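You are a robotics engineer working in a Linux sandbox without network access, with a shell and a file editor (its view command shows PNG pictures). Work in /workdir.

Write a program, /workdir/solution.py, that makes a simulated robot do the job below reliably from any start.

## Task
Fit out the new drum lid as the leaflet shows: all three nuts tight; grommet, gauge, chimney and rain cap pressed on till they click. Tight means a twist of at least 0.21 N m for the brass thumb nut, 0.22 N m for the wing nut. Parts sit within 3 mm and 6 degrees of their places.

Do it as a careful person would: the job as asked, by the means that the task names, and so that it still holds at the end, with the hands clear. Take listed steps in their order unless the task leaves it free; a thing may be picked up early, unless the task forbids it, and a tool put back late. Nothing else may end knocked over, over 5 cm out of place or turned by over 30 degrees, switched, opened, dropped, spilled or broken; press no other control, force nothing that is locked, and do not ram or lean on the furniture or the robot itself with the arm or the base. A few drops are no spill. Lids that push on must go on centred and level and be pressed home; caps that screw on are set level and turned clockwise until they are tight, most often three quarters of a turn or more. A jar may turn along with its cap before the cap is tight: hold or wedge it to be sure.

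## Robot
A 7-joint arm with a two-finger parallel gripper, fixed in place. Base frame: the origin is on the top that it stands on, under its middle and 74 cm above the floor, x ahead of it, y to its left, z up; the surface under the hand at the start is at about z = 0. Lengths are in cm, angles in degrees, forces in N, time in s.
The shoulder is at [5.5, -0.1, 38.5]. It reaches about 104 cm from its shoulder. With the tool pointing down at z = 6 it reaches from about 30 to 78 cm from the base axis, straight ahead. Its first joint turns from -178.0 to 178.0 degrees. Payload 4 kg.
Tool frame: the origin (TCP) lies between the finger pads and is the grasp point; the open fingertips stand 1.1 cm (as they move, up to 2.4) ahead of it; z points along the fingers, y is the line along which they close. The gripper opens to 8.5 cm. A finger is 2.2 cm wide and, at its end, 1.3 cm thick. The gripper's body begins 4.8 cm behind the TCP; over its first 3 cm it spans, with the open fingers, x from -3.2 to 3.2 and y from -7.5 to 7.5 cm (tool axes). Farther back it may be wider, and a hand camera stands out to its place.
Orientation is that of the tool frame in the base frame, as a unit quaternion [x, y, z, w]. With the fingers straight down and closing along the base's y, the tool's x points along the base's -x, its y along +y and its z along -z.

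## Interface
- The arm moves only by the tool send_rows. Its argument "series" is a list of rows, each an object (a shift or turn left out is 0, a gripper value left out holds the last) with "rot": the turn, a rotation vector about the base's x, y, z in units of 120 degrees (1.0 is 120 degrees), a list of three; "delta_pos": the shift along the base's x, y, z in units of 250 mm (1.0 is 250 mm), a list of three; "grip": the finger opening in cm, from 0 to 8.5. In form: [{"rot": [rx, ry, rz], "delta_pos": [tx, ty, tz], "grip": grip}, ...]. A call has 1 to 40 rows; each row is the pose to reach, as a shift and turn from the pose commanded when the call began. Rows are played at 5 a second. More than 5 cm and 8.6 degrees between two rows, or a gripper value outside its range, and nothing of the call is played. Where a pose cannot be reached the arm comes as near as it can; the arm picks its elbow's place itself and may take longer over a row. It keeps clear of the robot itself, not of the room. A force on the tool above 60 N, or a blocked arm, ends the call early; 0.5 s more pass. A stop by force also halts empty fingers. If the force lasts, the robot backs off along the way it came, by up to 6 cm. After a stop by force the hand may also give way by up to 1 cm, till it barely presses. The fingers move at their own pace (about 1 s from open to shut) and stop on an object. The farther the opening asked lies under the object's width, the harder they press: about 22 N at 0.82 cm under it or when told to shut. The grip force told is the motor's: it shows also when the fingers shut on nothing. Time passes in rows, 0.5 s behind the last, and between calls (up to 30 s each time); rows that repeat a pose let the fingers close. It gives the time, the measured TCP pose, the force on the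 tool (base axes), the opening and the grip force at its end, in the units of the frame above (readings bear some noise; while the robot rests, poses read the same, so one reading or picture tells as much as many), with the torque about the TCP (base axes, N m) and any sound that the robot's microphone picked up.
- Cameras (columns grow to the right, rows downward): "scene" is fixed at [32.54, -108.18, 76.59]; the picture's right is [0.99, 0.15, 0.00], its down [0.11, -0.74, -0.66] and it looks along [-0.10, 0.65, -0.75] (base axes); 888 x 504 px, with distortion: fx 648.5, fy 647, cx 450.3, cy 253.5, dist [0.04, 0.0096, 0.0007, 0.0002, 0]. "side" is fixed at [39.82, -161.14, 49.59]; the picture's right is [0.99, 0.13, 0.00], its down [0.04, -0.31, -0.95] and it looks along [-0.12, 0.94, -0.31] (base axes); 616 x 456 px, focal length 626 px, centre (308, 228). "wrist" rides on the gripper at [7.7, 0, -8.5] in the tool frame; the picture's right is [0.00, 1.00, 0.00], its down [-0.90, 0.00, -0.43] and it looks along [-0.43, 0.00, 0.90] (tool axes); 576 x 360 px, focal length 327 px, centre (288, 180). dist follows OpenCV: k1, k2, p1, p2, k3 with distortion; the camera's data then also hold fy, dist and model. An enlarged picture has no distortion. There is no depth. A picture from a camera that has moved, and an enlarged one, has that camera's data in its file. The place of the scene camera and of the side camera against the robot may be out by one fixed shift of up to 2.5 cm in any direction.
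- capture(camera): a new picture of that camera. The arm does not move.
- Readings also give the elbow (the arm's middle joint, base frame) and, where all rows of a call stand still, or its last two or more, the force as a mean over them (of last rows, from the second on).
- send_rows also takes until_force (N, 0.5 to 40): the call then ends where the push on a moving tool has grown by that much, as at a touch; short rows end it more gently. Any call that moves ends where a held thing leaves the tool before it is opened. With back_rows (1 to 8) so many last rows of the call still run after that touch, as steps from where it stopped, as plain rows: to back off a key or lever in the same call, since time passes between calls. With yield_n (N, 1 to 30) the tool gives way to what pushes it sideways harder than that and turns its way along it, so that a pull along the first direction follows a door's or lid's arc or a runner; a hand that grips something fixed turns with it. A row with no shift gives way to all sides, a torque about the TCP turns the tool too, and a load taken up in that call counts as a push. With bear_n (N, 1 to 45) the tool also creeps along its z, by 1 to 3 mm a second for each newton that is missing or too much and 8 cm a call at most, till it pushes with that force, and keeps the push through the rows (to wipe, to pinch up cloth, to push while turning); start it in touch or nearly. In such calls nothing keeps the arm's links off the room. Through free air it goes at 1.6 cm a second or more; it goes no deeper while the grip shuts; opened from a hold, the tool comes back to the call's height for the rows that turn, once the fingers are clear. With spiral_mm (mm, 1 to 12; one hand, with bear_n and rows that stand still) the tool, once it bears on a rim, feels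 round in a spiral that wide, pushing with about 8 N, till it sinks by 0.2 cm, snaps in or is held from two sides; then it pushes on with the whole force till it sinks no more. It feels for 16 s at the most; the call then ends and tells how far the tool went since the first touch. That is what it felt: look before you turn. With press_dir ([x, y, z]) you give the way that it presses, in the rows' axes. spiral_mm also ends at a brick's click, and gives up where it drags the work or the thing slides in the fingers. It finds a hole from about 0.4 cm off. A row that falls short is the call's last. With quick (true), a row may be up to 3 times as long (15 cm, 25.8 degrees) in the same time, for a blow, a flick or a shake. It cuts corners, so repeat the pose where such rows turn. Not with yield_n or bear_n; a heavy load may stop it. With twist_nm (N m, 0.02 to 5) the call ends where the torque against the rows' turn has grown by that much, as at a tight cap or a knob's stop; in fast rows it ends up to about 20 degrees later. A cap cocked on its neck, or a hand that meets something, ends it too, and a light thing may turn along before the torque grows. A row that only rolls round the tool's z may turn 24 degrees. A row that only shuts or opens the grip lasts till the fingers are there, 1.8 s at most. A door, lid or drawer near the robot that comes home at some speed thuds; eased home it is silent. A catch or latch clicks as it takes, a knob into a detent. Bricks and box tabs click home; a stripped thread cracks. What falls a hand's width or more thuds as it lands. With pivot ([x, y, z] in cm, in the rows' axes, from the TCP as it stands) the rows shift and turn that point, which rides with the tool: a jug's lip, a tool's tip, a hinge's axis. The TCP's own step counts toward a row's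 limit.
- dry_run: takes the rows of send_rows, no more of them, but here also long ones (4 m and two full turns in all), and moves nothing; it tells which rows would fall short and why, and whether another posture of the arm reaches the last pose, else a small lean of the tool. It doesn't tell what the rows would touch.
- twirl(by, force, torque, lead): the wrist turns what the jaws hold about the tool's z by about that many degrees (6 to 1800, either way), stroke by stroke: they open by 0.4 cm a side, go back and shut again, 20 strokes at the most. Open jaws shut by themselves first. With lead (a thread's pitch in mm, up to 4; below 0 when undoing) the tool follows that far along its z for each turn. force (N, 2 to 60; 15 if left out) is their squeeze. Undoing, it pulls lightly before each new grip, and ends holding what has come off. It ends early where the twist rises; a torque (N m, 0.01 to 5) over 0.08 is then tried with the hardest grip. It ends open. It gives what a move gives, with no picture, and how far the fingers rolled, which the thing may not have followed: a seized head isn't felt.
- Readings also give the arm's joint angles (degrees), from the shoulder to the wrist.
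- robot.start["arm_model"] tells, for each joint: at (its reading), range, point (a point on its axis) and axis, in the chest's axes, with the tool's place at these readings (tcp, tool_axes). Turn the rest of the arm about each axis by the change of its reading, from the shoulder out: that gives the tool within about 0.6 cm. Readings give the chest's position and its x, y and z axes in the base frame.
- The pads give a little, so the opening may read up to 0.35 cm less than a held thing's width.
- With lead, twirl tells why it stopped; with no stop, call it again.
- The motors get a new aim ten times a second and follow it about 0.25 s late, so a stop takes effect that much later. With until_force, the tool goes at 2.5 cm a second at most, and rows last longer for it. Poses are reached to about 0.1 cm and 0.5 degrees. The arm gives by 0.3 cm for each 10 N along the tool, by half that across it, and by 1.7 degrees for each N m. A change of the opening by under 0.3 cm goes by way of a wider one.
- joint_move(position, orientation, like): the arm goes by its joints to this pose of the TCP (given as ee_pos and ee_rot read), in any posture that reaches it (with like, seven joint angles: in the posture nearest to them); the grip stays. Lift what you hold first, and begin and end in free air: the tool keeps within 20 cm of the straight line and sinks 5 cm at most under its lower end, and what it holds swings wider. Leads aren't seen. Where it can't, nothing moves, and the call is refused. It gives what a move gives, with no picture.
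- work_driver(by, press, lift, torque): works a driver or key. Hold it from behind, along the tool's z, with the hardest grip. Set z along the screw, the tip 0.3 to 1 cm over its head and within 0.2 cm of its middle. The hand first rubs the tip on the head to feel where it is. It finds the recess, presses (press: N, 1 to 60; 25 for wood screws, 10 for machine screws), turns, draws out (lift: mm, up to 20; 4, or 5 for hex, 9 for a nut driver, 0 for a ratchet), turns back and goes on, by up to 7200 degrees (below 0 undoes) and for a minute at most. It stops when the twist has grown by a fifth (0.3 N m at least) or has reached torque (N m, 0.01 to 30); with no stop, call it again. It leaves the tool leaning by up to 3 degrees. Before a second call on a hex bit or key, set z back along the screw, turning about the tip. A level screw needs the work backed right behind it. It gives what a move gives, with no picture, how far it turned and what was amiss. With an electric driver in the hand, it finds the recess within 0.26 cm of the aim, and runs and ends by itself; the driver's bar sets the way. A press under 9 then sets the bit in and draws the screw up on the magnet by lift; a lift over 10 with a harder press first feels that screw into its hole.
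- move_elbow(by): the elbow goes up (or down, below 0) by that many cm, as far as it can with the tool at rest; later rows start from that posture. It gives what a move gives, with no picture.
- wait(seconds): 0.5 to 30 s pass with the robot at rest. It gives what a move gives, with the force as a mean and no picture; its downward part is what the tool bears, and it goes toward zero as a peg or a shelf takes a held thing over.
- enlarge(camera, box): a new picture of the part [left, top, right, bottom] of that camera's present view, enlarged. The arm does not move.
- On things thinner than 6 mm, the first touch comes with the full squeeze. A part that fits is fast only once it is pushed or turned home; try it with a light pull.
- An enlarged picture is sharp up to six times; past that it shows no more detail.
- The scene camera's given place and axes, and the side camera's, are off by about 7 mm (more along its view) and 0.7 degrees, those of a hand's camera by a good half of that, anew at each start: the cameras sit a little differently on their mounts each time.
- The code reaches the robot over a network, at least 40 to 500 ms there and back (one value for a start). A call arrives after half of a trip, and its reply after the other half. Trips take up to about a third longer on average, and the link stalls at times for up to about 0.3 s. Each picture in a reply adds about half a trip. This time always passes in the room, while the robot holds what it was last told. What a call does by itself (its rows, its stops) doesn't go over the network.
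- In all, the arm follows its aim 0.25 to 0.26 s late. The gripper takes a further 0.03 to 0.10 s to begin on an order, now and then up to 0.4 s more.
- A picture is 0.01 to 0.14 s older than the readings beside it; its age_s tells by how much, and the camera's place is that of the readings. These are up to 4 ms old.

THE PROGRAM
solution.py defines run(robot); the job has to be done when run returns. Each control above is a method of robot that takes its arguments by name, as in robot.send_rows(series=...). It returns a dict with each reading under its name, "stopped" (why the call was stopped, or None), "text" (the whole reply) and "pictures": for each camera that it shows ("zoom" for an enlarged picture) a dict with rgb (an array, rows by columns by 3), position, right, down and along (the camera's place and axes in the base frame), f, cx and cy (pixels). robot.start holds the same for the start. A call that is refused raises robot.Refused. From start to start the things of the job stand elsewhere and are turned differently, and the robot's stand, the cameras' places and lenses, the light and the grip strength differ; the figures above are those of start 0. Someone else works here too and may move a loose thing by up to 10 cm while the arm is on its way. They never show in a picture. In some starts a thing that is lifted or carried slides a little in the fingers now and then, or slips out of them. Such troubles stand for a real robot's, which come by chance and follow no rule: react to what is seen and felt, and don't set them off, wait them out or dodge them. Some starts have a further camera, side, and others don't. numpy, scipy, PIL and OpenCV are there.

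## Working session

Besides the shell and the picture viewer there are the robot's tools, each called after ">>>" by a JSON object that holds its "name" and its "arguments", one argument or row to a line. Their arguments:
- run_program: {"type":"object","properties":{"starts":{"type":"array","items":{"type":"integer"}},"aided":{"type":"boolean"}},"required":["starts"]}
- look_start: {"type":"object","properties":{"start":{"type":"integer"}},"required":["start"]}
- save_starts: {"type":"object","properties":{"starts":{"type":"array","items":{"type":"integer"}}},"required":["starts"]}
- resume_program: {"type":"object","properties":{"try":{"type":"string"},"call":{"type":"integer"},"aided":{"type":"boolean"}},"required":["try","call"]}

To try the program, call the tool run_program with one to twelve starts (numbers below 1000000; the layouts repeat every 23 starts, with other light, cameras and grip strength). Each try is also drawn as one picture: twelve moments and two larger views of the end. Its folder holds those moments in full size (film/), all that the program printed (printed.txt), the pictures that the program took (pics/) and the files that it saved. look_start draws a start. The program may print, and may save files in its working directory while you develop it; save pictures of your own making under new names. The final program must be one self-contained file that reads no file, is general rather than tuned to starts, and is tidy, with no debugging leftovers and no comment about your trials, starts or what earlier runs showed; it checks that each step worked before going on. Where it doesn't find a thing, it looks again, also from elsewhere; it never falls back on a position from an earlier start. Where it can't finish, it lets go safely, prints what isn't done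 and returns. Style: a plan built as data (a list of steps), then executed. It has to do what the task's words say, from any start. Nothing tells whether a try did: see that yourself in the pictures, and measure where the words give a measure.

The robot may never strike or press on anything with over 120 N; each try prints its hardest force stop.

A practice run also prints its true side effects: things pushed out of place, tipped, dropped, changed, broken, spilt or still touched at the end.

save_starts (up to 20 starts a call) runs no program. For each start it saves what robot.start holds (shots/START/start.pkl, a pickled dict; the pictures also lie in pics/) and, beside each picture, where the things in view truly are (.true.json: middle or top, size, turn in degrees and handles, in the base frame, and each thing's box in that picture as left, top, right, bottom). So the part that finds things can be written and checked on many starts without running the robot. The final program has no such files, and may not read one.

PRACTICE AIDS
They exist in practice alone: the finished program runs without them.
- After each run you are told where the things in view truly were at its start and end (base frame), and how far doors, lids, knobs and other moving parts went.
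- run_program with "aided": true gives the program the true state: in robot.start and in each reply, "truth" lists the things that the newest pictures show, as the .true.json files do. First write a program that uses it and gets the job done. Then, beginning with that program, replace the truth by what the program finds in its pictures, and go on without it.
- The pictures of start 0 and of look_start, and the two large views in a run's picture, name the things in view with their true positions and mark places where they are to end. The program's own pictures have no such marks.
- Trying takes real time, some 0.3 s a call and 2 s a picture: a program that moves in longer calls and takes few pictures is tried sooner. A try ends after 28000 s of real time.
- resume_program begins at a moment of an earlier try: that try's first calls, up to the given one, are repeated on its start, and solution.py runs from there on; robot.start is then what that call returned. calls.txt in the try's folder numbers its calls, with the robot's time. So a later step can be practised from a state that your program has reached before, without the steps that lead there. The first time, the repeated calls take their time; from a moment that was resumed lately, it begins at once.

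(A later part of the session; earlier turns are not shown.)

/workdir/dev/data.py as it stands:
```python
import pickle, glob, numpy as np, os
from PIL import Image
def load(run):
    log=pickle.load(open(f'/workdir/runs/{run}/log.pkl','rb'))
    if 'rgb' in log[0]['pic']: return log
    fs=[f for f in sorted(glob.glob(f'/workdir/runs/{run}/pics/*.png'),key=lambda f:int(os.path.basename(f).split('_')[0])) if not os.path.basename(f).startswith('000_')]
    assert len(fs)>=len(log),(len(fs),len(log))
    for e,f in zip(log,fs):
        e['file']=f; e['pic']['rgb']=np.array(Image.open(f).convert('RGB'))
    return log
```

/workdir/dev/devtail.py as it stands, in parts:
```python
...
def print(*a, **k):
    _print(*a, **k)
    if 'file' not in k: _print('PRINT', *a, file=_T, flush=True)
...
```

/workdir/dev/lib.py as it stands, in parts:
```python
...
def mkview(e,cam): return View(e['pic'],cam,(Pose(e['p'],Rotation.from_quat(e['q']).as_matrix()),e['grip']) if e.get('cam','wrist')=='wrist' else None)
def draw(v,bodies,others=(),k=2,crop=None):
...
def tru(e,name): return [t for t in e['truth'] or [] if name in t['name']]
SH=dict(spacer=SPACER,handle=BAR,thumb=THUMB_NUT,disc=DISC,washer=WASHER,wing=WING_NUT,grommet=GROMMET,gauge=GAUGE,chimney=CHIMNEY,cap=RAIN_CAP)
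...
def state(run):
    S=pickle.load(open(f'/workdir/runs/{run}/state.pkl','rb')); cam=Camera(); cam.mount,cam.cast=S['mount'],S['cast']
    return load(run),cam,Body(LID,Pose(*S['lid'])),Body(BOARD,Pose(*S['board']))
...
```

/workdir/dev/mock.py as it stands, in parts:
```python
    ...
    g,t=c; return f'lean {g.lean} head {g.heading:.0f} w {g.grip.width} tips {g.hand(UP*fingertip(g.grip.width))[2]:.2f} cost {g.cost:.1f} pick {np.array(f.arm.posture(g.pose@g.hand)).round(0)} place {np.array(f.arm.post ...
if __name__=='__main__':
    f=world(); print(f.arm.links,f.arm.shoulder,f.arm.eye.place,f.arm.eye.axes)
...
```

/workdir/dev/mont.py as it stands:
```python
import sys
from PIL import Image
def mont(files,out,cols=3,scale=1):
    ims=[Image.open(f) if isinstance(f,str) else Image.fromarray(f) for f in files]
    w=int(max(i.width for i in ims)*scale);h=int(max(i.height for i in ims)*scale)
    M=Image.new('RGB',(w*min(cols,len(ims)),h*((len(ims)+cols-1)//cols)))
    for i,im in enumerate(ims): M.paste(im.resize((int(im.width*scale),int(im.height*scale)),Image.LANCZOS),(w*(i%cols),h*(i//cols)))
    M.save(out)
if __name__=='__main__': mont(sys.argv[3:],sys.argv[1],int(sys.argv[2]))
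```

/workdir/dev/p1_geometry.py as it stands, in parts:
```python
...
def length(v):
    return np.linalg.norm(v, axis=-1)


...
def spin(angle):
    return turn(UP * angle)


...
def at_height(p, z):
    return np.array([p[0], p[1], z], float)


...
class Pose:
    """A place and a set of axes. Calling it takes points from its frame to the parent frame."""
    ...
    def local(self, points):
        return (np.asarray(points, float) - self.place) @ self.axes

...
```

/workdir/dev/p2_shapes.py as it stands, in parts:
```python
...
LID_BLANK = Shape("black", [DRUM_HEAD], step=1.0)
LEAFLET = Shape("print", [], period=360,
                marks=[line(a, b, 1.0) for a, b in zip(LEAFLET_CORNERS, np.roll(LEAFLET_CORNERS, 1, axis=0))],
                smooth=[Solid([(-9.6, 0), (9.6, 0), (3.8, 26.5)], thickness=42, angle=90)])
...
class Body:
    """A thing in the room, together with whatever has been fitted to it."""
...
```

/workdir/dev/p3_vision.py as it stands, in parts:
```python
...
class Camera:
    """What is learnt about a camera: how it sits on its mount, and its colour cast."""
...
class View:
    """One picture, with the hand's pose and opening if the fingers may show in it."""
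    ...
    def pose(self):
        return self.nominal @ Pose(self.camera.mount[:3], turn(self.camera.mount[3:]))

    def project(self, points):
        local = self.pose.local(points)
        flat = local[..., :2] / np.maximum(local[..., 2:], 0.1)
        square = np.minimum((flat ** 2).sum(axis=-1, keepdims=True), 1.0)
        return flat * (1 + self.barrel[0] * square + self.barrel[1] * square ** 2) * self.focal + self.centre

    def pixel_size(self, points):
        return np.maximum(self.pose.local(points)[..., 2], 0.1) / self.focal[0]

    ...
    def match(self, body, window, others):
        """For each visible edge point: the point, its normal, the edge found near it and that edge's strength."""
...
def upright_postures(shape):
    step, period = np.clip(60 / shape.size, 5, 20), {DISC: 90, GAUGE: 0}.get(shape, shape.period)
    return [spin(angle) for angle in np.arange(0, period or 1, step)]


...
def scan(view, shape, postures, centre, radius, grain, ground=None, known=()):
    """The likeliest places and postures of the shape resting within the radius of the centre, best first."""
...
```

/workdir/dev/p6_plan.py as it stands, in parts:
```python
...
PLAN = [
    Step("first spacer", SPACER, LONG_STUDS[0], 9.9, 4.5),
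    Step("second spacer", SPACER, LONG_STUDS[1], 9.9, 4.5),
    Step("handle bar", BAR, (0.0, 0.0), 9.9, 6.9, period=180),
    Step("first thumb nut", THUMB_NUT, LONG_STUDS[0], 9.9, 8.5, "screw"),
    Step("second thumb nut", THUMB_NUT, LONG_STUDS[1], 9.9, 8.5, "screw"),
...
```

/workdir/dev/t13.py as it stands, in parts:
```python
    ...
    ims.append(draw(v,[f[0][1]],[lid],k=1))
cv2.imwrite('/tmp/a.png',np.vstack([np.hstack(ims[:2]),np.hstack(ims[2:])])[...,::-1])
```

```bash
cd /workdir/dev; cat > t15.py <<'E'
from lib import *
import re
K={'spacer':'spacer','bar':'handle','thumb':'thumb','wing':'wing','grommet':'grommet','gauge':'gauge','chimney':'chimney','cap':'cap','disc':'disc','washer':'washer'}
def failures(prefix,starts):
    for s in starts:
        run=f'{prefix}_start{s}'; last=None; pic=None
        for l in open(f'/workdir/runs/{run}/trace.txt'):
            m=re.match(r'\s+\d+ picture (\d+) (\w+)',l)
            if m: pic=int(m[1])
            if l.startswith('polish'): last=l.strip()
            if l.startswith('PRINT FAILED'):
                name=[p.name for p in PLAN if l[13:].startswith(p.name)][0]; key=[K[k] for k in K if k in name][0]
                yield run,name,key,pic,last,l[13:].strip()
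if __name__=='__main__':
    ims=[]
    for run,name,key,pic,last,why in sorted(failures(sys.argv[1],sys.argv[2].split(',')),key=lambda f:f[2]):
        if len(sys.argv)>3 and key not in sys.argv[3:]: continue
        L,cam,lid,board=state(run)
        j=max(i for i in range(pic+1) if L[i]['tag']==name and tru(L[i],key)); 
        v=mkview(L[j],cam); t=min(tru(L[j],key),key=lambda t:(not t.get('tilt'),length(v.project(np.array(t['centre']))-[288,180])))
        print(len(ims),run[4:],why[:40],'| true',t['centre'],t.get('tilt'),'|',last[7:110])
        c=v.project(np.array(t['centre'])); h=int(max(7,SH[key].size*1.1)/v.pixel_size(np.array(t['centre'])))
        k=min(h,180); im=cv2.resize(cv2.getRectSubPix(v.image.astype(np.uint8),(2*k,2*k),tuple(map(float,c))),(300,300)); cv2.putText(im,f'{len(ims)} {run[9:]} {key}',(4,16),0,.55,(0,255,0),2); ims.append(im)
    mont(ims,'/tmp/a.png',6,1)
E
python3 t15.py 020 0,1,2,3,4,5,6,7,8,9,11,23
```

```text
0 start2 rain cap too many attempts at the rain c | true [15.9, -25.2, 12.3] 0 | cap q 0.59 [ 15.84 -25.3   10.31] tilt 0.0 yaw -154.7 | true-est [ 0.06  0.1  -0.01] tilt 0 yaw 49.0 [0
1 start5 rain cap a part lies where the hand cann | true [41.2, -34.4, 2.0] 176 | cap q 0.48 [ 41.04 -34.27   3.87] tilt 175.6 yaw -93.6 | true-est [ 0.06 -0.01  0.12] tilt 176 yaw -133
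2 start9 rain cap a part lies where the hand cann | true [40.0, -34.0, 2.0] 158 | cap q 0.52 [ 39.44 -33.93   4.02] tilt 163.1 yaw 0.1 | true-est [-0.02 -0.07 -0.11] tilt 158 yaw -69.0 
3 start4 chimney a part lies where the hand canno | true [40.1, -35.3, 2.4] 87 | chimney q 0.62 [ 43.52 -35.59   2.57] tilt 92.9 yaw 175.2 | true-est [ 0.06 -0.01  0.  ] tilt 87 yaw -9
4 start7 chimney a part lies where the hand canno | true [39.3, -30.7, 2.1] 90 | chimney q 0.67 [ 41.84 -33.2    2.05] tilt 89.6 yaw 135.3 | true-est [-0.05  0.04  0.03] tilt 90 yaw -1
5 start23 chimney the part was not found | true [27.3, -20.2, 3.3] 77 | chimney q 0.18 [  7.93 -35.79   3.93] tilt 41.5 yaw -83.5 | true-est [19.16 17.89 -3.26] tilt 77 yaw -1
6 start0 gauge a part lies where the hand cannot  | true [50.8, -50.3, 2.3] 66 | gauge q 0.58 [ 51.29 -47.59   0.98] tilt 65.7 yaw -53.3 | true-est [0.01 0.02 0.06] tilt 66 yaw -31.0 [
7 start1 gauge a part lies where the hand cannot  | true [46.7, -43.3, 4.1] 180 | gauge q 0.51 [ 46.65 -43.26   7.12] tilt 179.2 yaw 178.3 | true-est [0.04 0.   0.03] tilt 180 yaw 122.0
8 start3 gauge the part was not found | true [33.4, -42.3, 1.8] 76 | gauge q 0.08 [ 24.63 -80.14  -0.72] tilt 71.5 yaw 35.1 | true-est [ 6.37 36.22  1.56] tilt 76 yaw 150.0
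9 start5 gauge a part lies where the hand cannot  | true [45.4, -54.7, 4.1] 180 | gauge q 0.45 [ 45.32 -54.64   6.69] tilt 178.0 yaw -66.0 | true-est [-0.02 -0.03  0.46] tilt 180 yaw 8.
10 start6 gauge a part lies where the hand cannot  | true [58.5, -51.0, 3.1] 180 | gauge q 0.46 [ 58.37 -51.01   5.99] tilt 179.8 yaw 21.4 | true-est [0.12 0.01 0.16] tilt 180 yaw -49.0 
11 start7 gauge the part was not found | true [57.4, -50.4, 2.5] 94 | gauge q 0.22 [ 10.79 -38.98   3.53] tilt 29.5 yaw -158.2 | true-est [ 47.68 -10.37  -3.69] tilt 94 yaw 
12 start23 gauge a part lies where the hand cannot  | true [40.6, -34.5, 3.1] 180 | gauge q 0.55 [ 40.57 -34.62   6.02] tilt 179.2 yaw 139.5 | true-est [0.04 0.16 0.13] tilt 180 yaw 78.0 
13 start2 grommet too many attempts at the grommet | true [23.7, -58.5, 2.2] 90 | grommet q 0.61 [ 22.74 -58.84   2.16] tilt 89.7 yaw 16.6 | true-est [-0.    0.06  0.04] tilt 90 yaw -73
14 start4 grommet a part lies where the hand canno | true [40.9, -46.5, 2.0] 180 | grommet q 0.72 [ 40.79 -46.48   0.15] tilt 0.0 yaw 51.4 | true-est [ 0.11 -0.02  0.85] tilt 180 yaw -79
15 start8 grommet too many attempts at the grommet | true [37.9, -61.2, 2.2] 90 | grommet q 0.61 [ 37.06 -61.68   2.1 ] tilt 89.6 yaw 27.9 | true-est [-0.04  0.02  0.1 ] tilt 90 yaw -62
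16 start9 grommet a part lies where the hand canno | true [30.6, -37.4, 1.0] 49 | grommet q 0.76 [ 30.75 -36.52   0.31] tilt 49.0 yaw -106.8 | true-est [-0.07 -0.13  0.03] tilt 49 yaw 1
17 start11 grommet too many attempts at the grommet | true [24.4, -31.7, 8.9] 180 | grommet q 0.77 [ 24.33 -31.66   3.61] tilt 0.0 yaw 103.1 | true-est [ 0.17 -0.04  0.89] tilt 180 yaw 16
18 start7 handle bar a part lies where the hand ca | true [27.0, -57.6, 2.4] 32 | handle q 0.55 [ 26.86 -57.82   2.35] tilt 73.6 yaw 139.4 | true-est [-0.37 -0.36 -0.18] tilt 32 yaw -41
19 start0 second spacer a part lies where the hand | true [26.1, -44.3, 0.8] 90 | spacer q 0.50 [  9.85 -27.5    4.46] tilt 0.0 yaw 154.2 | true-est [-0.05 -0.    0.04] tilt 0 yaw -39.0
20 start6 first spacer a part lies where the hand  | true [25.8, -46.6, 0.8] 90 | spacer q 0.60 [ 24.62 -47.14   0.8 ] tilt 90.4 yaw 24.6 | true-est [0.09 0.04 0.01] tilt 90 yaw 115.0 [
21 start11 second spacer a part lies where the hand | true [11.6, -24.0, 5.3] 90 | spacer q 0.75 [ 10.63 -23.12   5.3 ] tilt 90.1 yaw -46.5 | true-est [ 0.15 -0.01  0.  ] tilt 90 yaw 43.
22 start3 first thumb nut too many attempts at the | true [10.0, -28.0, 13.6] 180 | thumb q 0.60 [ 10.12 -28.69   8.13] tilt 0.0 yaw 1.8 | true-est [-0.02  0.09  0.42] tilt 180 yaw 66.0 [
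23 start9 first thumb nut too many attempts at the | true [10.1, -27.3, 9.3] 180 | thumb q 0.62 [ 10.2  -27.29   8.11] tilt 0.0 yaw -0.3 | true-est [-0.1  -0.01  0.44] tilt 180 yaw 112.0
24 start2 wing nut a part lies where the hand cann | true [7.9, -42.5, 5.8] 98 | wing q 0.52 [  8.13 -41.49   5.94] tilt 100.2 yaw 11.0 | true-est [-0.03  0.06  0.06] tilt 98 yaw -15.0
25 start5 wing nut a part lies where the hand cann | true [10.0, -40.8, 5.5] 90 | wing q 0.49 [  9.75 -39.57   5.39] tilt 96.3 yaw 4.5 | true-est [-0.04 -0.17  0.24] tilt 90 yaw 19.0 [0
26 start8 wing nut the part was not found | true [9.6, -39.1, 7.4] 19 | wing q 0.21 [ 31.26 -81.98   6.18] tilt 105.3 yaw 177.1 | true-est [-20.92  42.12   1.51] tilt 19 yaw -
27 start11 wing nut a part lies where the hand cann | true [23.7, -55.6, 2.1] 0 | wing q 0.69 [ 23.57 -55.61   0.87] tilt 0.0 yaw -29.7 | true-est [0.13 0.01 0.13] tilt 0 yaw -30.0 [0.5
28 start23 wing nut a part lies where the hand cann | true [22.2, -51.0, 0.7] 90 | wing q 0.56 [ 22.82 -51.93   0.59] tilt 91.6 yaw -127.4 | true-est [0.05 0.06 0.14] tilt 90 yaw 38.0 [0
```

View /tmp/a.png

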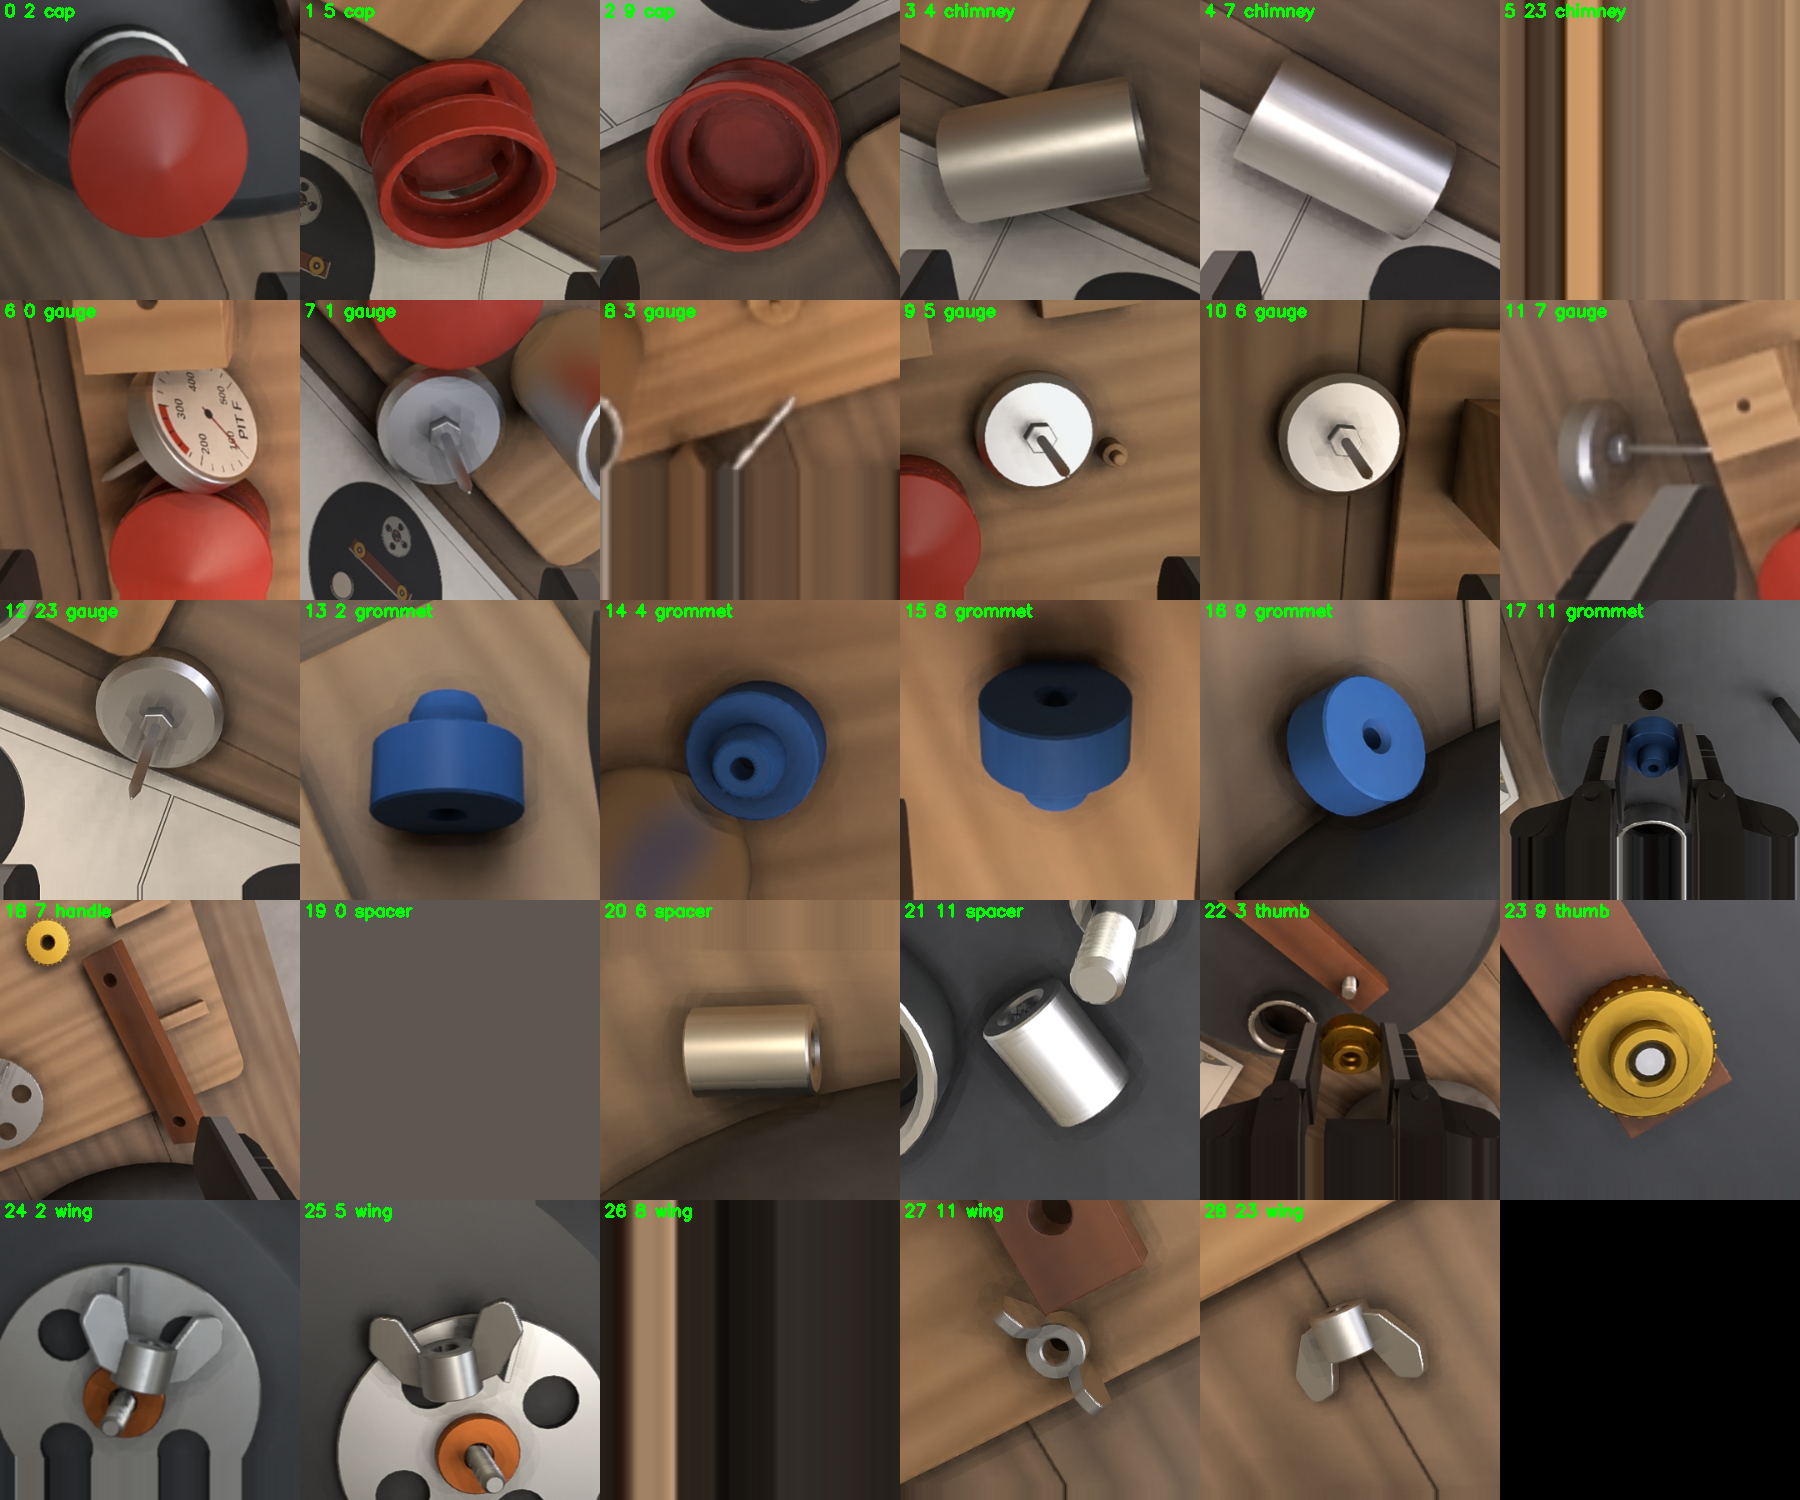

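```bash
cd /workdir/runs; echo "--- 2 cap"; awk '/===== chimney/{f=1} f' 020_start2/trace.txt | grep -E 'snap|pop|=====|DROP|^best|^sink|PRINT|^check_hold' | cut -c1-190 | head -24; echo "--- 23 chimney"; awk '/===== chimney/{f=1} f' 020_start23/trace.txt | grep -E -B2 'blocked \(hand on s' | grep -v PRINT | cut -c1-220 | head -12; awk '/===== chimney/{f=1} f' 020_start23/trace.txt | grep -E '^(pin_down|polish)' | cut -c1-150 | head -12
```

```text
--- 2 cap
===== chimney t 1487.1 call 705
best lean -8 heading 270 w 4.4 hand [-0.   -0.14  5.96] cost 0.53 pick [ 58.78   6.12  52.02 -33.12] place [ 31.12   8.31  18.09 -10.73] target tilt 0 yaw -0 [3.8s]
DROP at [ 34.25 -38.4   10.97]
PRINT chimney: dropped on purpose; trying again
best none [0.7s]
best lean -78 heading 165 w 4.4 hand [-1.6   0.43  5.35] cost 4.36 pick [41.46 65.27 20.4  86.65] place [69.14 37.39 76.91 60.02] target tilt 40 yaw -142 [1.3s]
best lean -54 heading -180 w 4.4 hand [-1.08 -0.    5.78] cost 3.94 pick [  69.4    36.49   72.55 -117.17] place [41.24 38.74 59.14 -5.2 ] target tilt 0 yaw 30 [1.4s]
check_hold held [ 4.01 -0.04  4.33] [ 15.87 -25.36   8.44] tilt 0.4 yaw 29.9 | true-est [0.13 0.14 0.06] tilt 179 yaw 75.0 [1.3s]
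    760 send 9 until=4.0 t 1631.2 [14.77, -25.94, 10.25] F [3.1, 0.1, -2.1] [0.03, -0.07, -0.01] g 4.28 33.9 [-104, 60, 6, 112, -42, 64, -1] snap row 6: FORCE by as much as was asked; th
sink left -0.03 of 1.43 [0.0s]
===== rain cap t 1643.1 call 767
best lean -4 heading 285 w 5.6 hand [ 0.01 -0.03  2.76] cost 0.27 pick [ 65.84   1.95  59.41 -23.77] place [29.45  1.54 17.31 -5.1 ] target tilt 0 yaw -0 [1.9s]
DROP at [ 28.37 -34.67  12.26]
PRINT rain cap: dropped on purpose; trying again
best none [1.0s]
best lean 30 heading 4 w 5.6 hand [-0.23 -0.02  2.7 ] cost 2.28 pick [67.72  4.15 89.53 -6.1 ] place [ 68.42  31.38  69.11 117.6 ] target tilt 0 yaw 19 [3.4s]
best lean -4 heading 270 w 5.6 hand [-0.   -0.03  2.76] cost 0.27 pick [68.36  0.31 65.61 -3.93] place [29.45  1.54 17.31 -5.1 ] target tilt 0 yaw 15 [2.0s]
check_hold held [0.12 0.05 2.86] [ 15.6 -25.2  13.9] tilt 0.6 yaw 14.4 | true-est [-0.    0.02  0.1 ] tilt 0 yaw 50.0 [1.6s]
PRINT FAILED rain cap too many attempts at the rain cap failed
PRINT end t 2385.5 calls 1004 cpu 916
--- 23 chimney
    743 send 19 t 1836.6 [67.49, -35.84, 24.46] F [0.0, 0.0, 0.4] [-0.01, 0.01, -0.01] g 8.54 0.2 [-33, 63, -8, 32, 5, 80, 23]  
    744 picture 172 zoom
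    745 send 8 t 1838.7 [65.5, -31.83, 24.86] F [-15.18, -54.89, 1.58] [0.22, -0.07, 0.06] g 8.54 0.0 [-36, 56, -14, 48, 6, 73, 16]  row 7: the arm was blocked (hand on some
--
    791 send 10 t 2082.1 [67.54, -35.91, 24.78] F [-0.16, -0.06, 0.14] [0.04, 0.0, -0.02] g 8.54 0.0 [-33, 63, -9, 31, 7, 82, 22]  
    792 picture 195 zoom
    793 send 8 t 2084.2 [65.65, -32.08, 25.18] F [-14.19, -52.06, 0.89] [0.15, -0.1, 0.01] g 8.54 0.7 [-36, 56, -14, 46, 6, 74, 16]  row 7: the arm was blocked (hand on some
polish chimney q 0.72 [ 41.35 -42.91   0.93] tilt 0.0 yaw 0.0 | true-est [0.05 0.11 0.07] tilt 0 yaw -45.0 [0.3s]
pin_down chimney 0.39 [ 15.8 -23.2   7.3] t17; 0.37 [ 14.6 -22.1   6. ] t33; 0.36 [ 16.4 -22.6   7.7] t19; | true-est [11.53  2.99 -4.05] tilt 77 yaw 
pin_down chimney 0.41 [ 15.7 -22.9   7.4] t19; 0.37 [ 15.  -23.    7.1] t19; 0.32 [ 16.9 -22.2   6.3] t36; | true-est [11.64  2.73 -4.1 ] tilt 77 yaw 
polish chimney q 0.18 [ 15.74 -21.67   3.61] tilt 18.9 yaw -102.6 | true-est [11.73  2.59 -3.62] tilt 77 yaw -134.0 [0.4s]
pin_down chimney 0.27 [ 15.  -22.7   6.6] t36; 0.26 [ 15.6 -20.6   6. ] t65; 0.25 [ 14.5 -20.6   5.5] t64; | true-est [12.28  2.46 -3.35] tilt 77 yaw 
polish chimney q 0.29 [ 14.77 -20.93   3.56] tilt 32.8 yaw -83.1 | true-est [12.3   2.62 -3.2 ] tilt 77 yaw -134.0 [0.2s]
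polish chimney q 0.18 [ 14.86 -23.11   4.13] tilt 17.2 yaw -0.4 | true-est [11.42  3.07 -4.17] tilt 77 yaw -134.0 [0.4s]
pin_down chimney 0.26 [ 13.4 -22.1   6. ] t64; 0.24 [ 14.3 -20.8   5.6] t61; 0.24 [ 15.9 -22.2   6.8] t38; | true-est [13.95  1.87 -2.68] tilt 77 yaw 
polish chimney q 0.27 [ 10.61 -20.6    3.96] tilt 61.8 yaw -21.8 | true-est [13.88  1.66 -2.31] tilt 77 yaw -134.0 [0.3s]
pin_down chimney 0.40 [ 15.2 -23.3   7.5] t21; 0.39 [ 14.3 -22.    6.3] t40; 0.38 [ 14.  -22.5   5.8] t35; | true-est [12.13  3.09 -4.21] tilt 77 yaw 
pin_down chimney 0.37 [ 15.6 -21.8   6.3] t42; 0.37 [ 16.5 -23.    5.9] t32; 0.35 [ 16.2 -21.    6.4] t66; | true-est [11.66  1.61 -3.01] tilt 77 yaw 
polish chimney q 0.20 [ 14.64 -22.08   3.42] tilt 18.4 yaw -51.8 | true-est [12.06  2.81 -3.44] tilt 77 yaw -134.0 [0.5s]
```

```bash
cd /workdir/runs; echo "--- 2 grommet"; awk '/===== grommet/{f=1} /===== gauge/{f=0} f' 020_start2/trace.txt | grep -E -B3 '^best lean|met some' | grep -E '^best l|FORCE' | cut -c1-200 | head -9; echo "--- 8 grommet";  awk '/===== grommet/{f=1} /===== gauge/{f=0} f' 020_start8/trace.txt | grep -E '^best lean' | cut -c1-200 | head -5; echo '--- 8 wing';  awk '/===== wing/{f=1} /===== grommet/{f=0} f' 020_start8/trace.txt | grep -E '^(pin_down|polish|DROP|best|sink)' | cut -c1-170 | head -14; for s in 3 7; do echo "--- $s gauge";  awk '/===== gauge/{f=1} /===== chimney/{f=0} f' 020_start$s/trace.txt | grep -E '^(pin_down|polish|DROP|best|sink)' | cut -c1-170 | sed -n 3,12p; done
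```

```text
--- 2 grommet
best lean 12 heading 255 w 2.6 hand [0.11 0.39 3.31] cost 0.83 pick [ 69.56  11.42  58.55 -59.71] place [  36.69   47.75   16.23 -130.66] target tilt 0 yaw -30 [1.7s]
best lean -126 heading -180 w 2.6 hand [-1.58 -0.    0.25] cost 2.40 pick [ 53.71  64.51  39.58 -46.58] place [ 64.11  38.23  65.02 -50.44] target tilt 90 yaw 17 [0.7s]
best lean -30 heading 180 w 2.6 hand [-1.15  0.    3.39] cost 7.99 pick [  70.27   50.96   90.56 -133.23] place [53.11 12.19 61.42 13.18] target tilt 0 yaw 150 [1.2s]
    605 send 9 until=5.0 t 1252.4 [25.87, -57.9, 4.09] F [-0.6, -0.1, 0.4] [-0.01, 0.01, 0.01] g 4.02 0.0 [-35, 96, 55, 36, -4, 83, -115]  row 9: FORCE by as much as was asked; th
best lean -30 heading 180 w 2.6 hand [-1.15  0.    3.39] cost 10.94 pick [  70.17   50.91   90.24 -133.39] place [53.11 12.19 61.42 13.18] target tilt 0 yaw 150 [1.7s]
    614 send 9 until=5.0 t 1273.5 [25.92, -57.91, 4.08] F [-0.5, 0.8, 1.2] [-0.02, 0.03, 0.0] g 4.01 0.0 [-34, 96, 56, 36, -6, 83, -114]  row 9: FORCE by as much as was asked; th
best lean -30 heading 180 w 2.6 hand [-1.15  0.    3.39] cost 13.94 pick [  70.16   50.97   90.23 -133.4 ] place [53.11 12.19 61.42 13.18] target tilt 0 yaw 150 [1.8s]
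    623 send 9 until=5.0 t 1295.2 [26.12, -57.84, 4.06] F [0.2, 0.4, 0.4] [-0.01, -0.01, -0.01] g 3.98 0.1 [-34, 97, 58, 37, -7, 83, -114]  row 9: FORCE by as much as was asked; th
best lean -30 heading 180 w 2.6 hand [-1.15  0.    3.39] cost 16.97 pick [  70.22   50.92   90.42 -133.32] place [53.11 12.19 61.42 13.18] target tilt 0 yaw 150 [2.0s]
--- 8 grommet
best lean -12 heading 180 w 2.6 hand [-0.41  0.    3.31] cost 1.62 pick [  69.9    11.9    60.48 -114.96] place [ 37.27  38.34  19.26 -42.84] target tilt 0 yaw 30 [2.5s]
best lean -86 heading -180 w 2.6 hand [-1.95 -0.    1.54] cost 2.39 pick [ 59.67  43.65  56.06 -47.52] place [ 68.63   4.49  62.93 -94.31] target tilt 90 yaw 28 [4.6s]
best lean 86 heading 0 w 2.6 hand [-1.95 -0.    1.54] cost 0.23 pick [68.62  3.94 62.91 85.87] place [68.63  4.49 62.93 85.69] target tilt 90 yaw 28 [3.1s]
best lean 86 heading 0 w 2.6 hand [-1.95 -0.    1.54] cost 3.24 pick [68.62  3.96 62.9  85.81] place [68.63  4.49 62.93 85.69] target tilt 90 yaw 28 [2.8s]
best lean 86 heading 0 w 2.6 hand [-1.95 -0.    1.54] cost 6.24 pick [68.61  4.09 62.87 86.09] place [68.63  4.49 62.93 85.69] target tilt 90 yaw 28 [2.4s]
--- 8 wing
polish wing q 0.54 [ 37.47 -72.13   0.95] tilt 0.0 yaw 134.4 | true-est [0.03 0.03 0.05] tilt 0 yaw -45.0 [0.3s]
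polish wing q 0.54 [ 37.47 -72.13   0.95] tilt 0.0 yaw -45.7 | true-est [0.03 0.03 0.05] tilt 0 yaw -45.0 [0.3s]
pin_down wing 0.54 [ 37.5 -72.1   2.1] t0; 0.54 [ 37.5 -72.1   2.1] t0; 0.39 [ 37.5 -72.1   2.1] t0; | true-est [0.03 0.03 0.04] tilt 0 yaw -45.0 [7.8s]
polish wing q 0.54 [ 37.47 -72.13   0.95] tilt 0.0 yaw -45.6 | true-est [0.03 0.03 0.05] tilt 0 yaw -45.0 [0.3s]
polish wing q 0.54 [ 37.47 -72.13   0.95] tilt 0.0 yaw -45.7 | true-est [0.03 0.03 0.05] tilt 0 yaw -45.0 [0.4s]
best lean 16 heading 0 w 1.45 hand [-0.55  0.    2.7 ] cost 2.19 pick [69.95  8.08 50.54 27.55] place [ 36.74  55.77  19.36 137.89] target tilt 0 yaw -15 [0.4s]
DROP at [  8.91 -38.96  12.11]
pin_down wing 0.05 [ 11.1 -39.9   3.8] t132; 0.01 [  7.7 -40.8   3.7] t177; 0.00 [ 11.2 -40.7   3.6] t167; | true-est [-1.54  0.78  3.63] tilt 19 yaw -14.0 [3.4s]
pin_down wing 0.37 [ 10.1 -41.6   5.4] t85; 0.35 [  9.9 -41.7   5. ] t84; 0.30 [  8.7 -36.8   4.8] t101; | true-est [-0.54  2.52  2.02] tilt 19 yaw -14.0 [3.1s]
polish wing q 0.33 [ 10.33 -42.82   5.32] tilt 77.1 yaw 131.4 | true-est [-0.39  2.71  1.83] tilt 19 yaw -14.0 [0.2s]
polish wing q 0.32 [ 10.34 -42.8    5.28] tilt 75.8 yaw 92.5 | true-est [-0.43  2.68  1.85] tilt 19 yaw -14.0 [0.2s]
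pin_down wing 0.32 [ 11.  -40.8   4.7] t0; 0.29 [ 11.  -40.9   4.7] t0; 0.18 [ 11.  -40.8   4.7] t0; | true-est [-1.37  1.75  2.68] tilt 19 yaw -14.0 [5.0s]
polish wing q 0.08 [ 11.16 -40.93   3.5 ] tilt 8.7 yaw 100.9 | true-est [-1.42  1.76  2.81] tilt 19 yaw -14.0 [0.4s]
polish wing q 0.29 [ 10.23 -42.71   4.79] tilt 75.6 yaw -151.6 | true-est [-0.34  2.59  2.34] tilt 19 yaw -14.0 [0.2s]
--- 3 gauge
best lean 4 heading 15 w 4.6 hand [-0.1  -0.03  6.94] cost 0.83 pick [70.63  1.18 68.   16.33] place [33.95 15.35  8.31 48.38] target tilt 0 yaw -43 [3.2s]
DROP at [ 25.98 -32.7   15.1 ]
pin_down gauge 0.39 [ 14.7 -21.8   3.8] t30; 0.38 [ 15.9 -23.6   4.1] t0; 0.38 [ 14.4 -22.5   4.6] t39; | true-est [ 18.74 -20.47  -2.  ] tilt 76 yaw 150.0 [5.4s]
pin_down gauge 0.45 [ 15.3 -23.    3.1] t0; 0.41 [ 15.4 -23.2   3.3] t0; 0.38 [ 14.1 -22.2   3.6] t30; | true-est [ 18.11 -19.29  -1.26] tilt 76 yaw 150.0 [5.1s]
polish gauge q 0.39 [ 15.38 -23.33   0.07] tilt 2.1 yaw -57.5 | true-est [ 18.03 -19.09  -1.32] tilt 76 yaw 150.0 [0.6s]
polish gauge q 0.38 [ 15.35 -23.34   0.07] tilt 2.3 yaw 10.9 | true-est [ 18.04 -19.08  -1.32] tilt 76 yaw 150.0 [0.4s]
pin_down gauge 0.42 [ 14.9 -22.5   3.3] t13; 0.41 [ 15.4 -22.9   2.9] t0; 0.38 [ 15.1 -22.5   3.4] t13; | true-est [ 18.53 -19.75  -1.47] tilt 76 yaw 150.0 [7.2s]
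polish gauge q 0.41 [ 14.77 -21.92   0.39] tilt 12.7 yaw -25.8 | true-est [ 18.32 -19.78  -1.57] tilt 76 yaw 150.0 [0.5s]
polish gauge q 0.44 [ 14.8  -21.91   0.39] tilt 12.7 yaw -17.4 | true-est [ 18.31 -19.78  -1.57] tilt 76 yaw 150.0 [0.5s]
polish gauge q 0.36 [ 15.34 -23.08   0.03] tilt 0.0 yaw -20.3 | true-est [ 18.06 -19.22  -1.28] tilt 76 yaw 150.0 [0.4s]
--- 7 gauge
best lean 8 heading 30 w 4.6 hand [-0.17 -0.1   6.93] cost 0.63 pick [69.69  5.3  62.42 38.22] place [35.56 36.    9.33 78.57] target tilt 0 yaw -51 [1.4s]
DROP at [ 40.41 -45.09  17.01]
pin_down gauge 0.34 [ 27.2 -43.1   6. ] t115; 0.22 [ 29.3 -40.4   7.2] t114; 0.20 [ 29.9 -37.9   7.7] t112; | true-est [30.17 -7.32 -3.49] tilt 94 yaw 119.0 [4.2s]
pin_down gauge 0.46 [ 26.7 -41.7   2.7] t113; 0.24 [ 25.3 -42.1   1. ] t118; 0.17 [ 29.2 -35.5   5.1] t116; | true-est [30.7  -8.71 -0.23] tilt 94 yaw 119.0 [4.5s]
polish gauge q 0.07 [ 24.34 -39.92   3.13] tilt 105.7 yaw -29.2 | true-est [30.63 -8.83  0.2 ] tilt 94 yaw 119.0 [0.2s]
pin_down gauge 0.10 [ 25.1 -42.4   2.7] t94; 0.07 [ 25.1 -41.8   4.5] t113; 0.03 [ 25.3 -42.2   2.3] t20; | true-est [32.3  -8.01 -0.22] tilt 94 yaw 119.0 [4.5s]
polish gauge q 0.24 [ 22.92 -40.47   3.08] tilt 92.7 yaw -36.2 | true-est [31.98 -8.19 -0.44] tilt 94 yaw 119.0 [0.2s]
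polish gauge q 0.10 [ 25.14 -41.18   6.57] tilt 108.8 yaw -41.2 | true-est [30.05 -7.36 -3.09] tilt 94 yaw 119.0 [0.2s]
pin_down gauge 0.21 [ 25.2 -43.    5.1] t94; 0.09 [ 25.7 -41.6   6.2] t108; 0.06 [ 25.1 -43.3   8.7] t113; | true-est [32.21 -7.37 -2.58] tilt 94 yaw 119.0 [5.4s]
polish gauge q 0.21 [ 22.65 -41.37   5.42] tilt 94.1 yaw -50.4 | true-est [32.24 -7.31 -2.7 ] tilt 94 yaw 119.0 [0.3s]
```

```bash
cd /workdir/dev; ls ../runs/020_start23/pics | head -5; ls ../shots | head -30 | tr '\n' ' '; cat data.py; cat > t16.py <<'E'
from lib import *
import json,glob
for s in sorted(int(d.split('/')[-1]) for d in glob.glob('/workdir/shots/*')):
    st=pickle.load(open(f'/workdir/shots/{s}/start.pkl','rb')); T=json.load(open(glob.glob(f'/workdir/shots/{s}/pics/*scene.true.json')[0])); T=T if isinstance(T,list) else T.get('things',T)
    scene=View(st['pictures']['scene'],Camera())
    lid=scan(scene,LID_BLANK,[np.eye(3)],at_height(st['ee_pos'],0),60,.5)[0]; lf=scan(scene,LEAFLET,upright_postures(LEAFLET)[::2],lid.pose.place,45,.7)[0]
    tl=[t for t in T if 'drum lid' in t['name']]; tf=[t for t in T if 'leaflet' in t['name']]
    if tl and tf:
        off=at_height(tl[0]['centre'],0)-lid.pose.place; P=Pose(at_height(tf[0]['centre'],0),spin(tf[0]['yaw']))
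        print(s,P.local(lf.pose.place+off),round(lf.pose.yaw-tf[0]['yaw'],1),tf[0].get('size'))
E
export OMP_NUM_THREADS=1; python3 t16.py; python3 - <<'E'
from PIL import Image
import glob
P=sorted(glob.glob('/workdir/runs/020_start23/pics/*.png')); F=sorted(glob.glob('/workdir/runs/020_start23/film/*.png')); print(P[:2],F[-1])
a=Image.open(F[-1]).convert('RGB'); print(a.size); a.save('/tmp/a.png')
E
```

```text
000_scene.json
000_scene.png
000_side.json
000_side.png
000_wrist.json
0 1 11 2 3 4 5 6 7 8 9 import pickle, glob, numpy as np, os
from PIL import Image
def load(run):
    log=pickle.load(open(f'/workdir/runs/{run}/log.pkl','rb'))
    if 'rgb' in log[0]['pic']: return log
    fs=[f for f in sorted(glob.glob(f'/workdir/runs/{run}/pics/*.png'),key=lambda f:int(os.path.basename(f).split('_')[0])) if not os.path.basename(f).startswith('000_')]
    assert len(fs)>=len(log),(len(fs),len(log))
    for e,f in zip(log,fs):
        e['file']=f; e['pic']['rgb']=np.array(Image.open(f).convert('RGB'))
    return log
0 [1.59 0.73 0.  ] 1.0 [42.0, 19.3, 26.5]
2 [1.54 1.89 0.  ] 4.0 [42.0, 19.3, 26.5]
3 [-0.41  1.74  0.  ] 2.0 [42.0, 19.3, 26.5]
4 [-1.84 -0.77  0.  ] 4.0 [42.0, 19.3, 26.5]
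5 [-0.24  1.03  0.  ] -2.0 [42.0, 19.3, 26.5]
6 [-0.26  1.6   0.  ] -4.0 [42.0, 19.3, 26.5]
8 [-1.77 -0.63  0.  ] 3.0 [42.0, 19.3, 26.5]
11 [-2.95 -1.57  0.  ] -2.0 [42.0, 19.3, 26.5]
['/workdir/runs/020_start23/pics/000_scene.png', '/workdir/runs/020_start23/pics/000_side.png'] /workdir/runs/020_start23/film/11_2564s.png
(640, 400)
```

View /tmp/a.png

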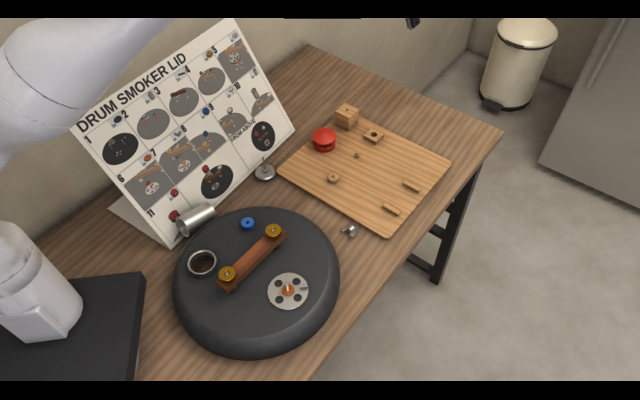

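```bash
cd /workdir/dev; cat > t17.py <<'E'
from lib import *
ims=[]
for s in (23,5):
    L,cam,lid,board=state(f'020_start{s}'); t=[t for e in L for t in tru(e,'leaflet')][0]
    lf=Body(LEAFLET,Pose(at_height(t['centre'],0),spin(t['yaw'])))
    for i in (1,2,4,5,6): ims.append(draw(mkview(L[i],cam),[lf],k=1))
    ims.append(np.zeros_like(ims[0]))
mont(ims,'/tmp/a.png',3,1)
E
python3 t17.py
```

```text
(no output)
```

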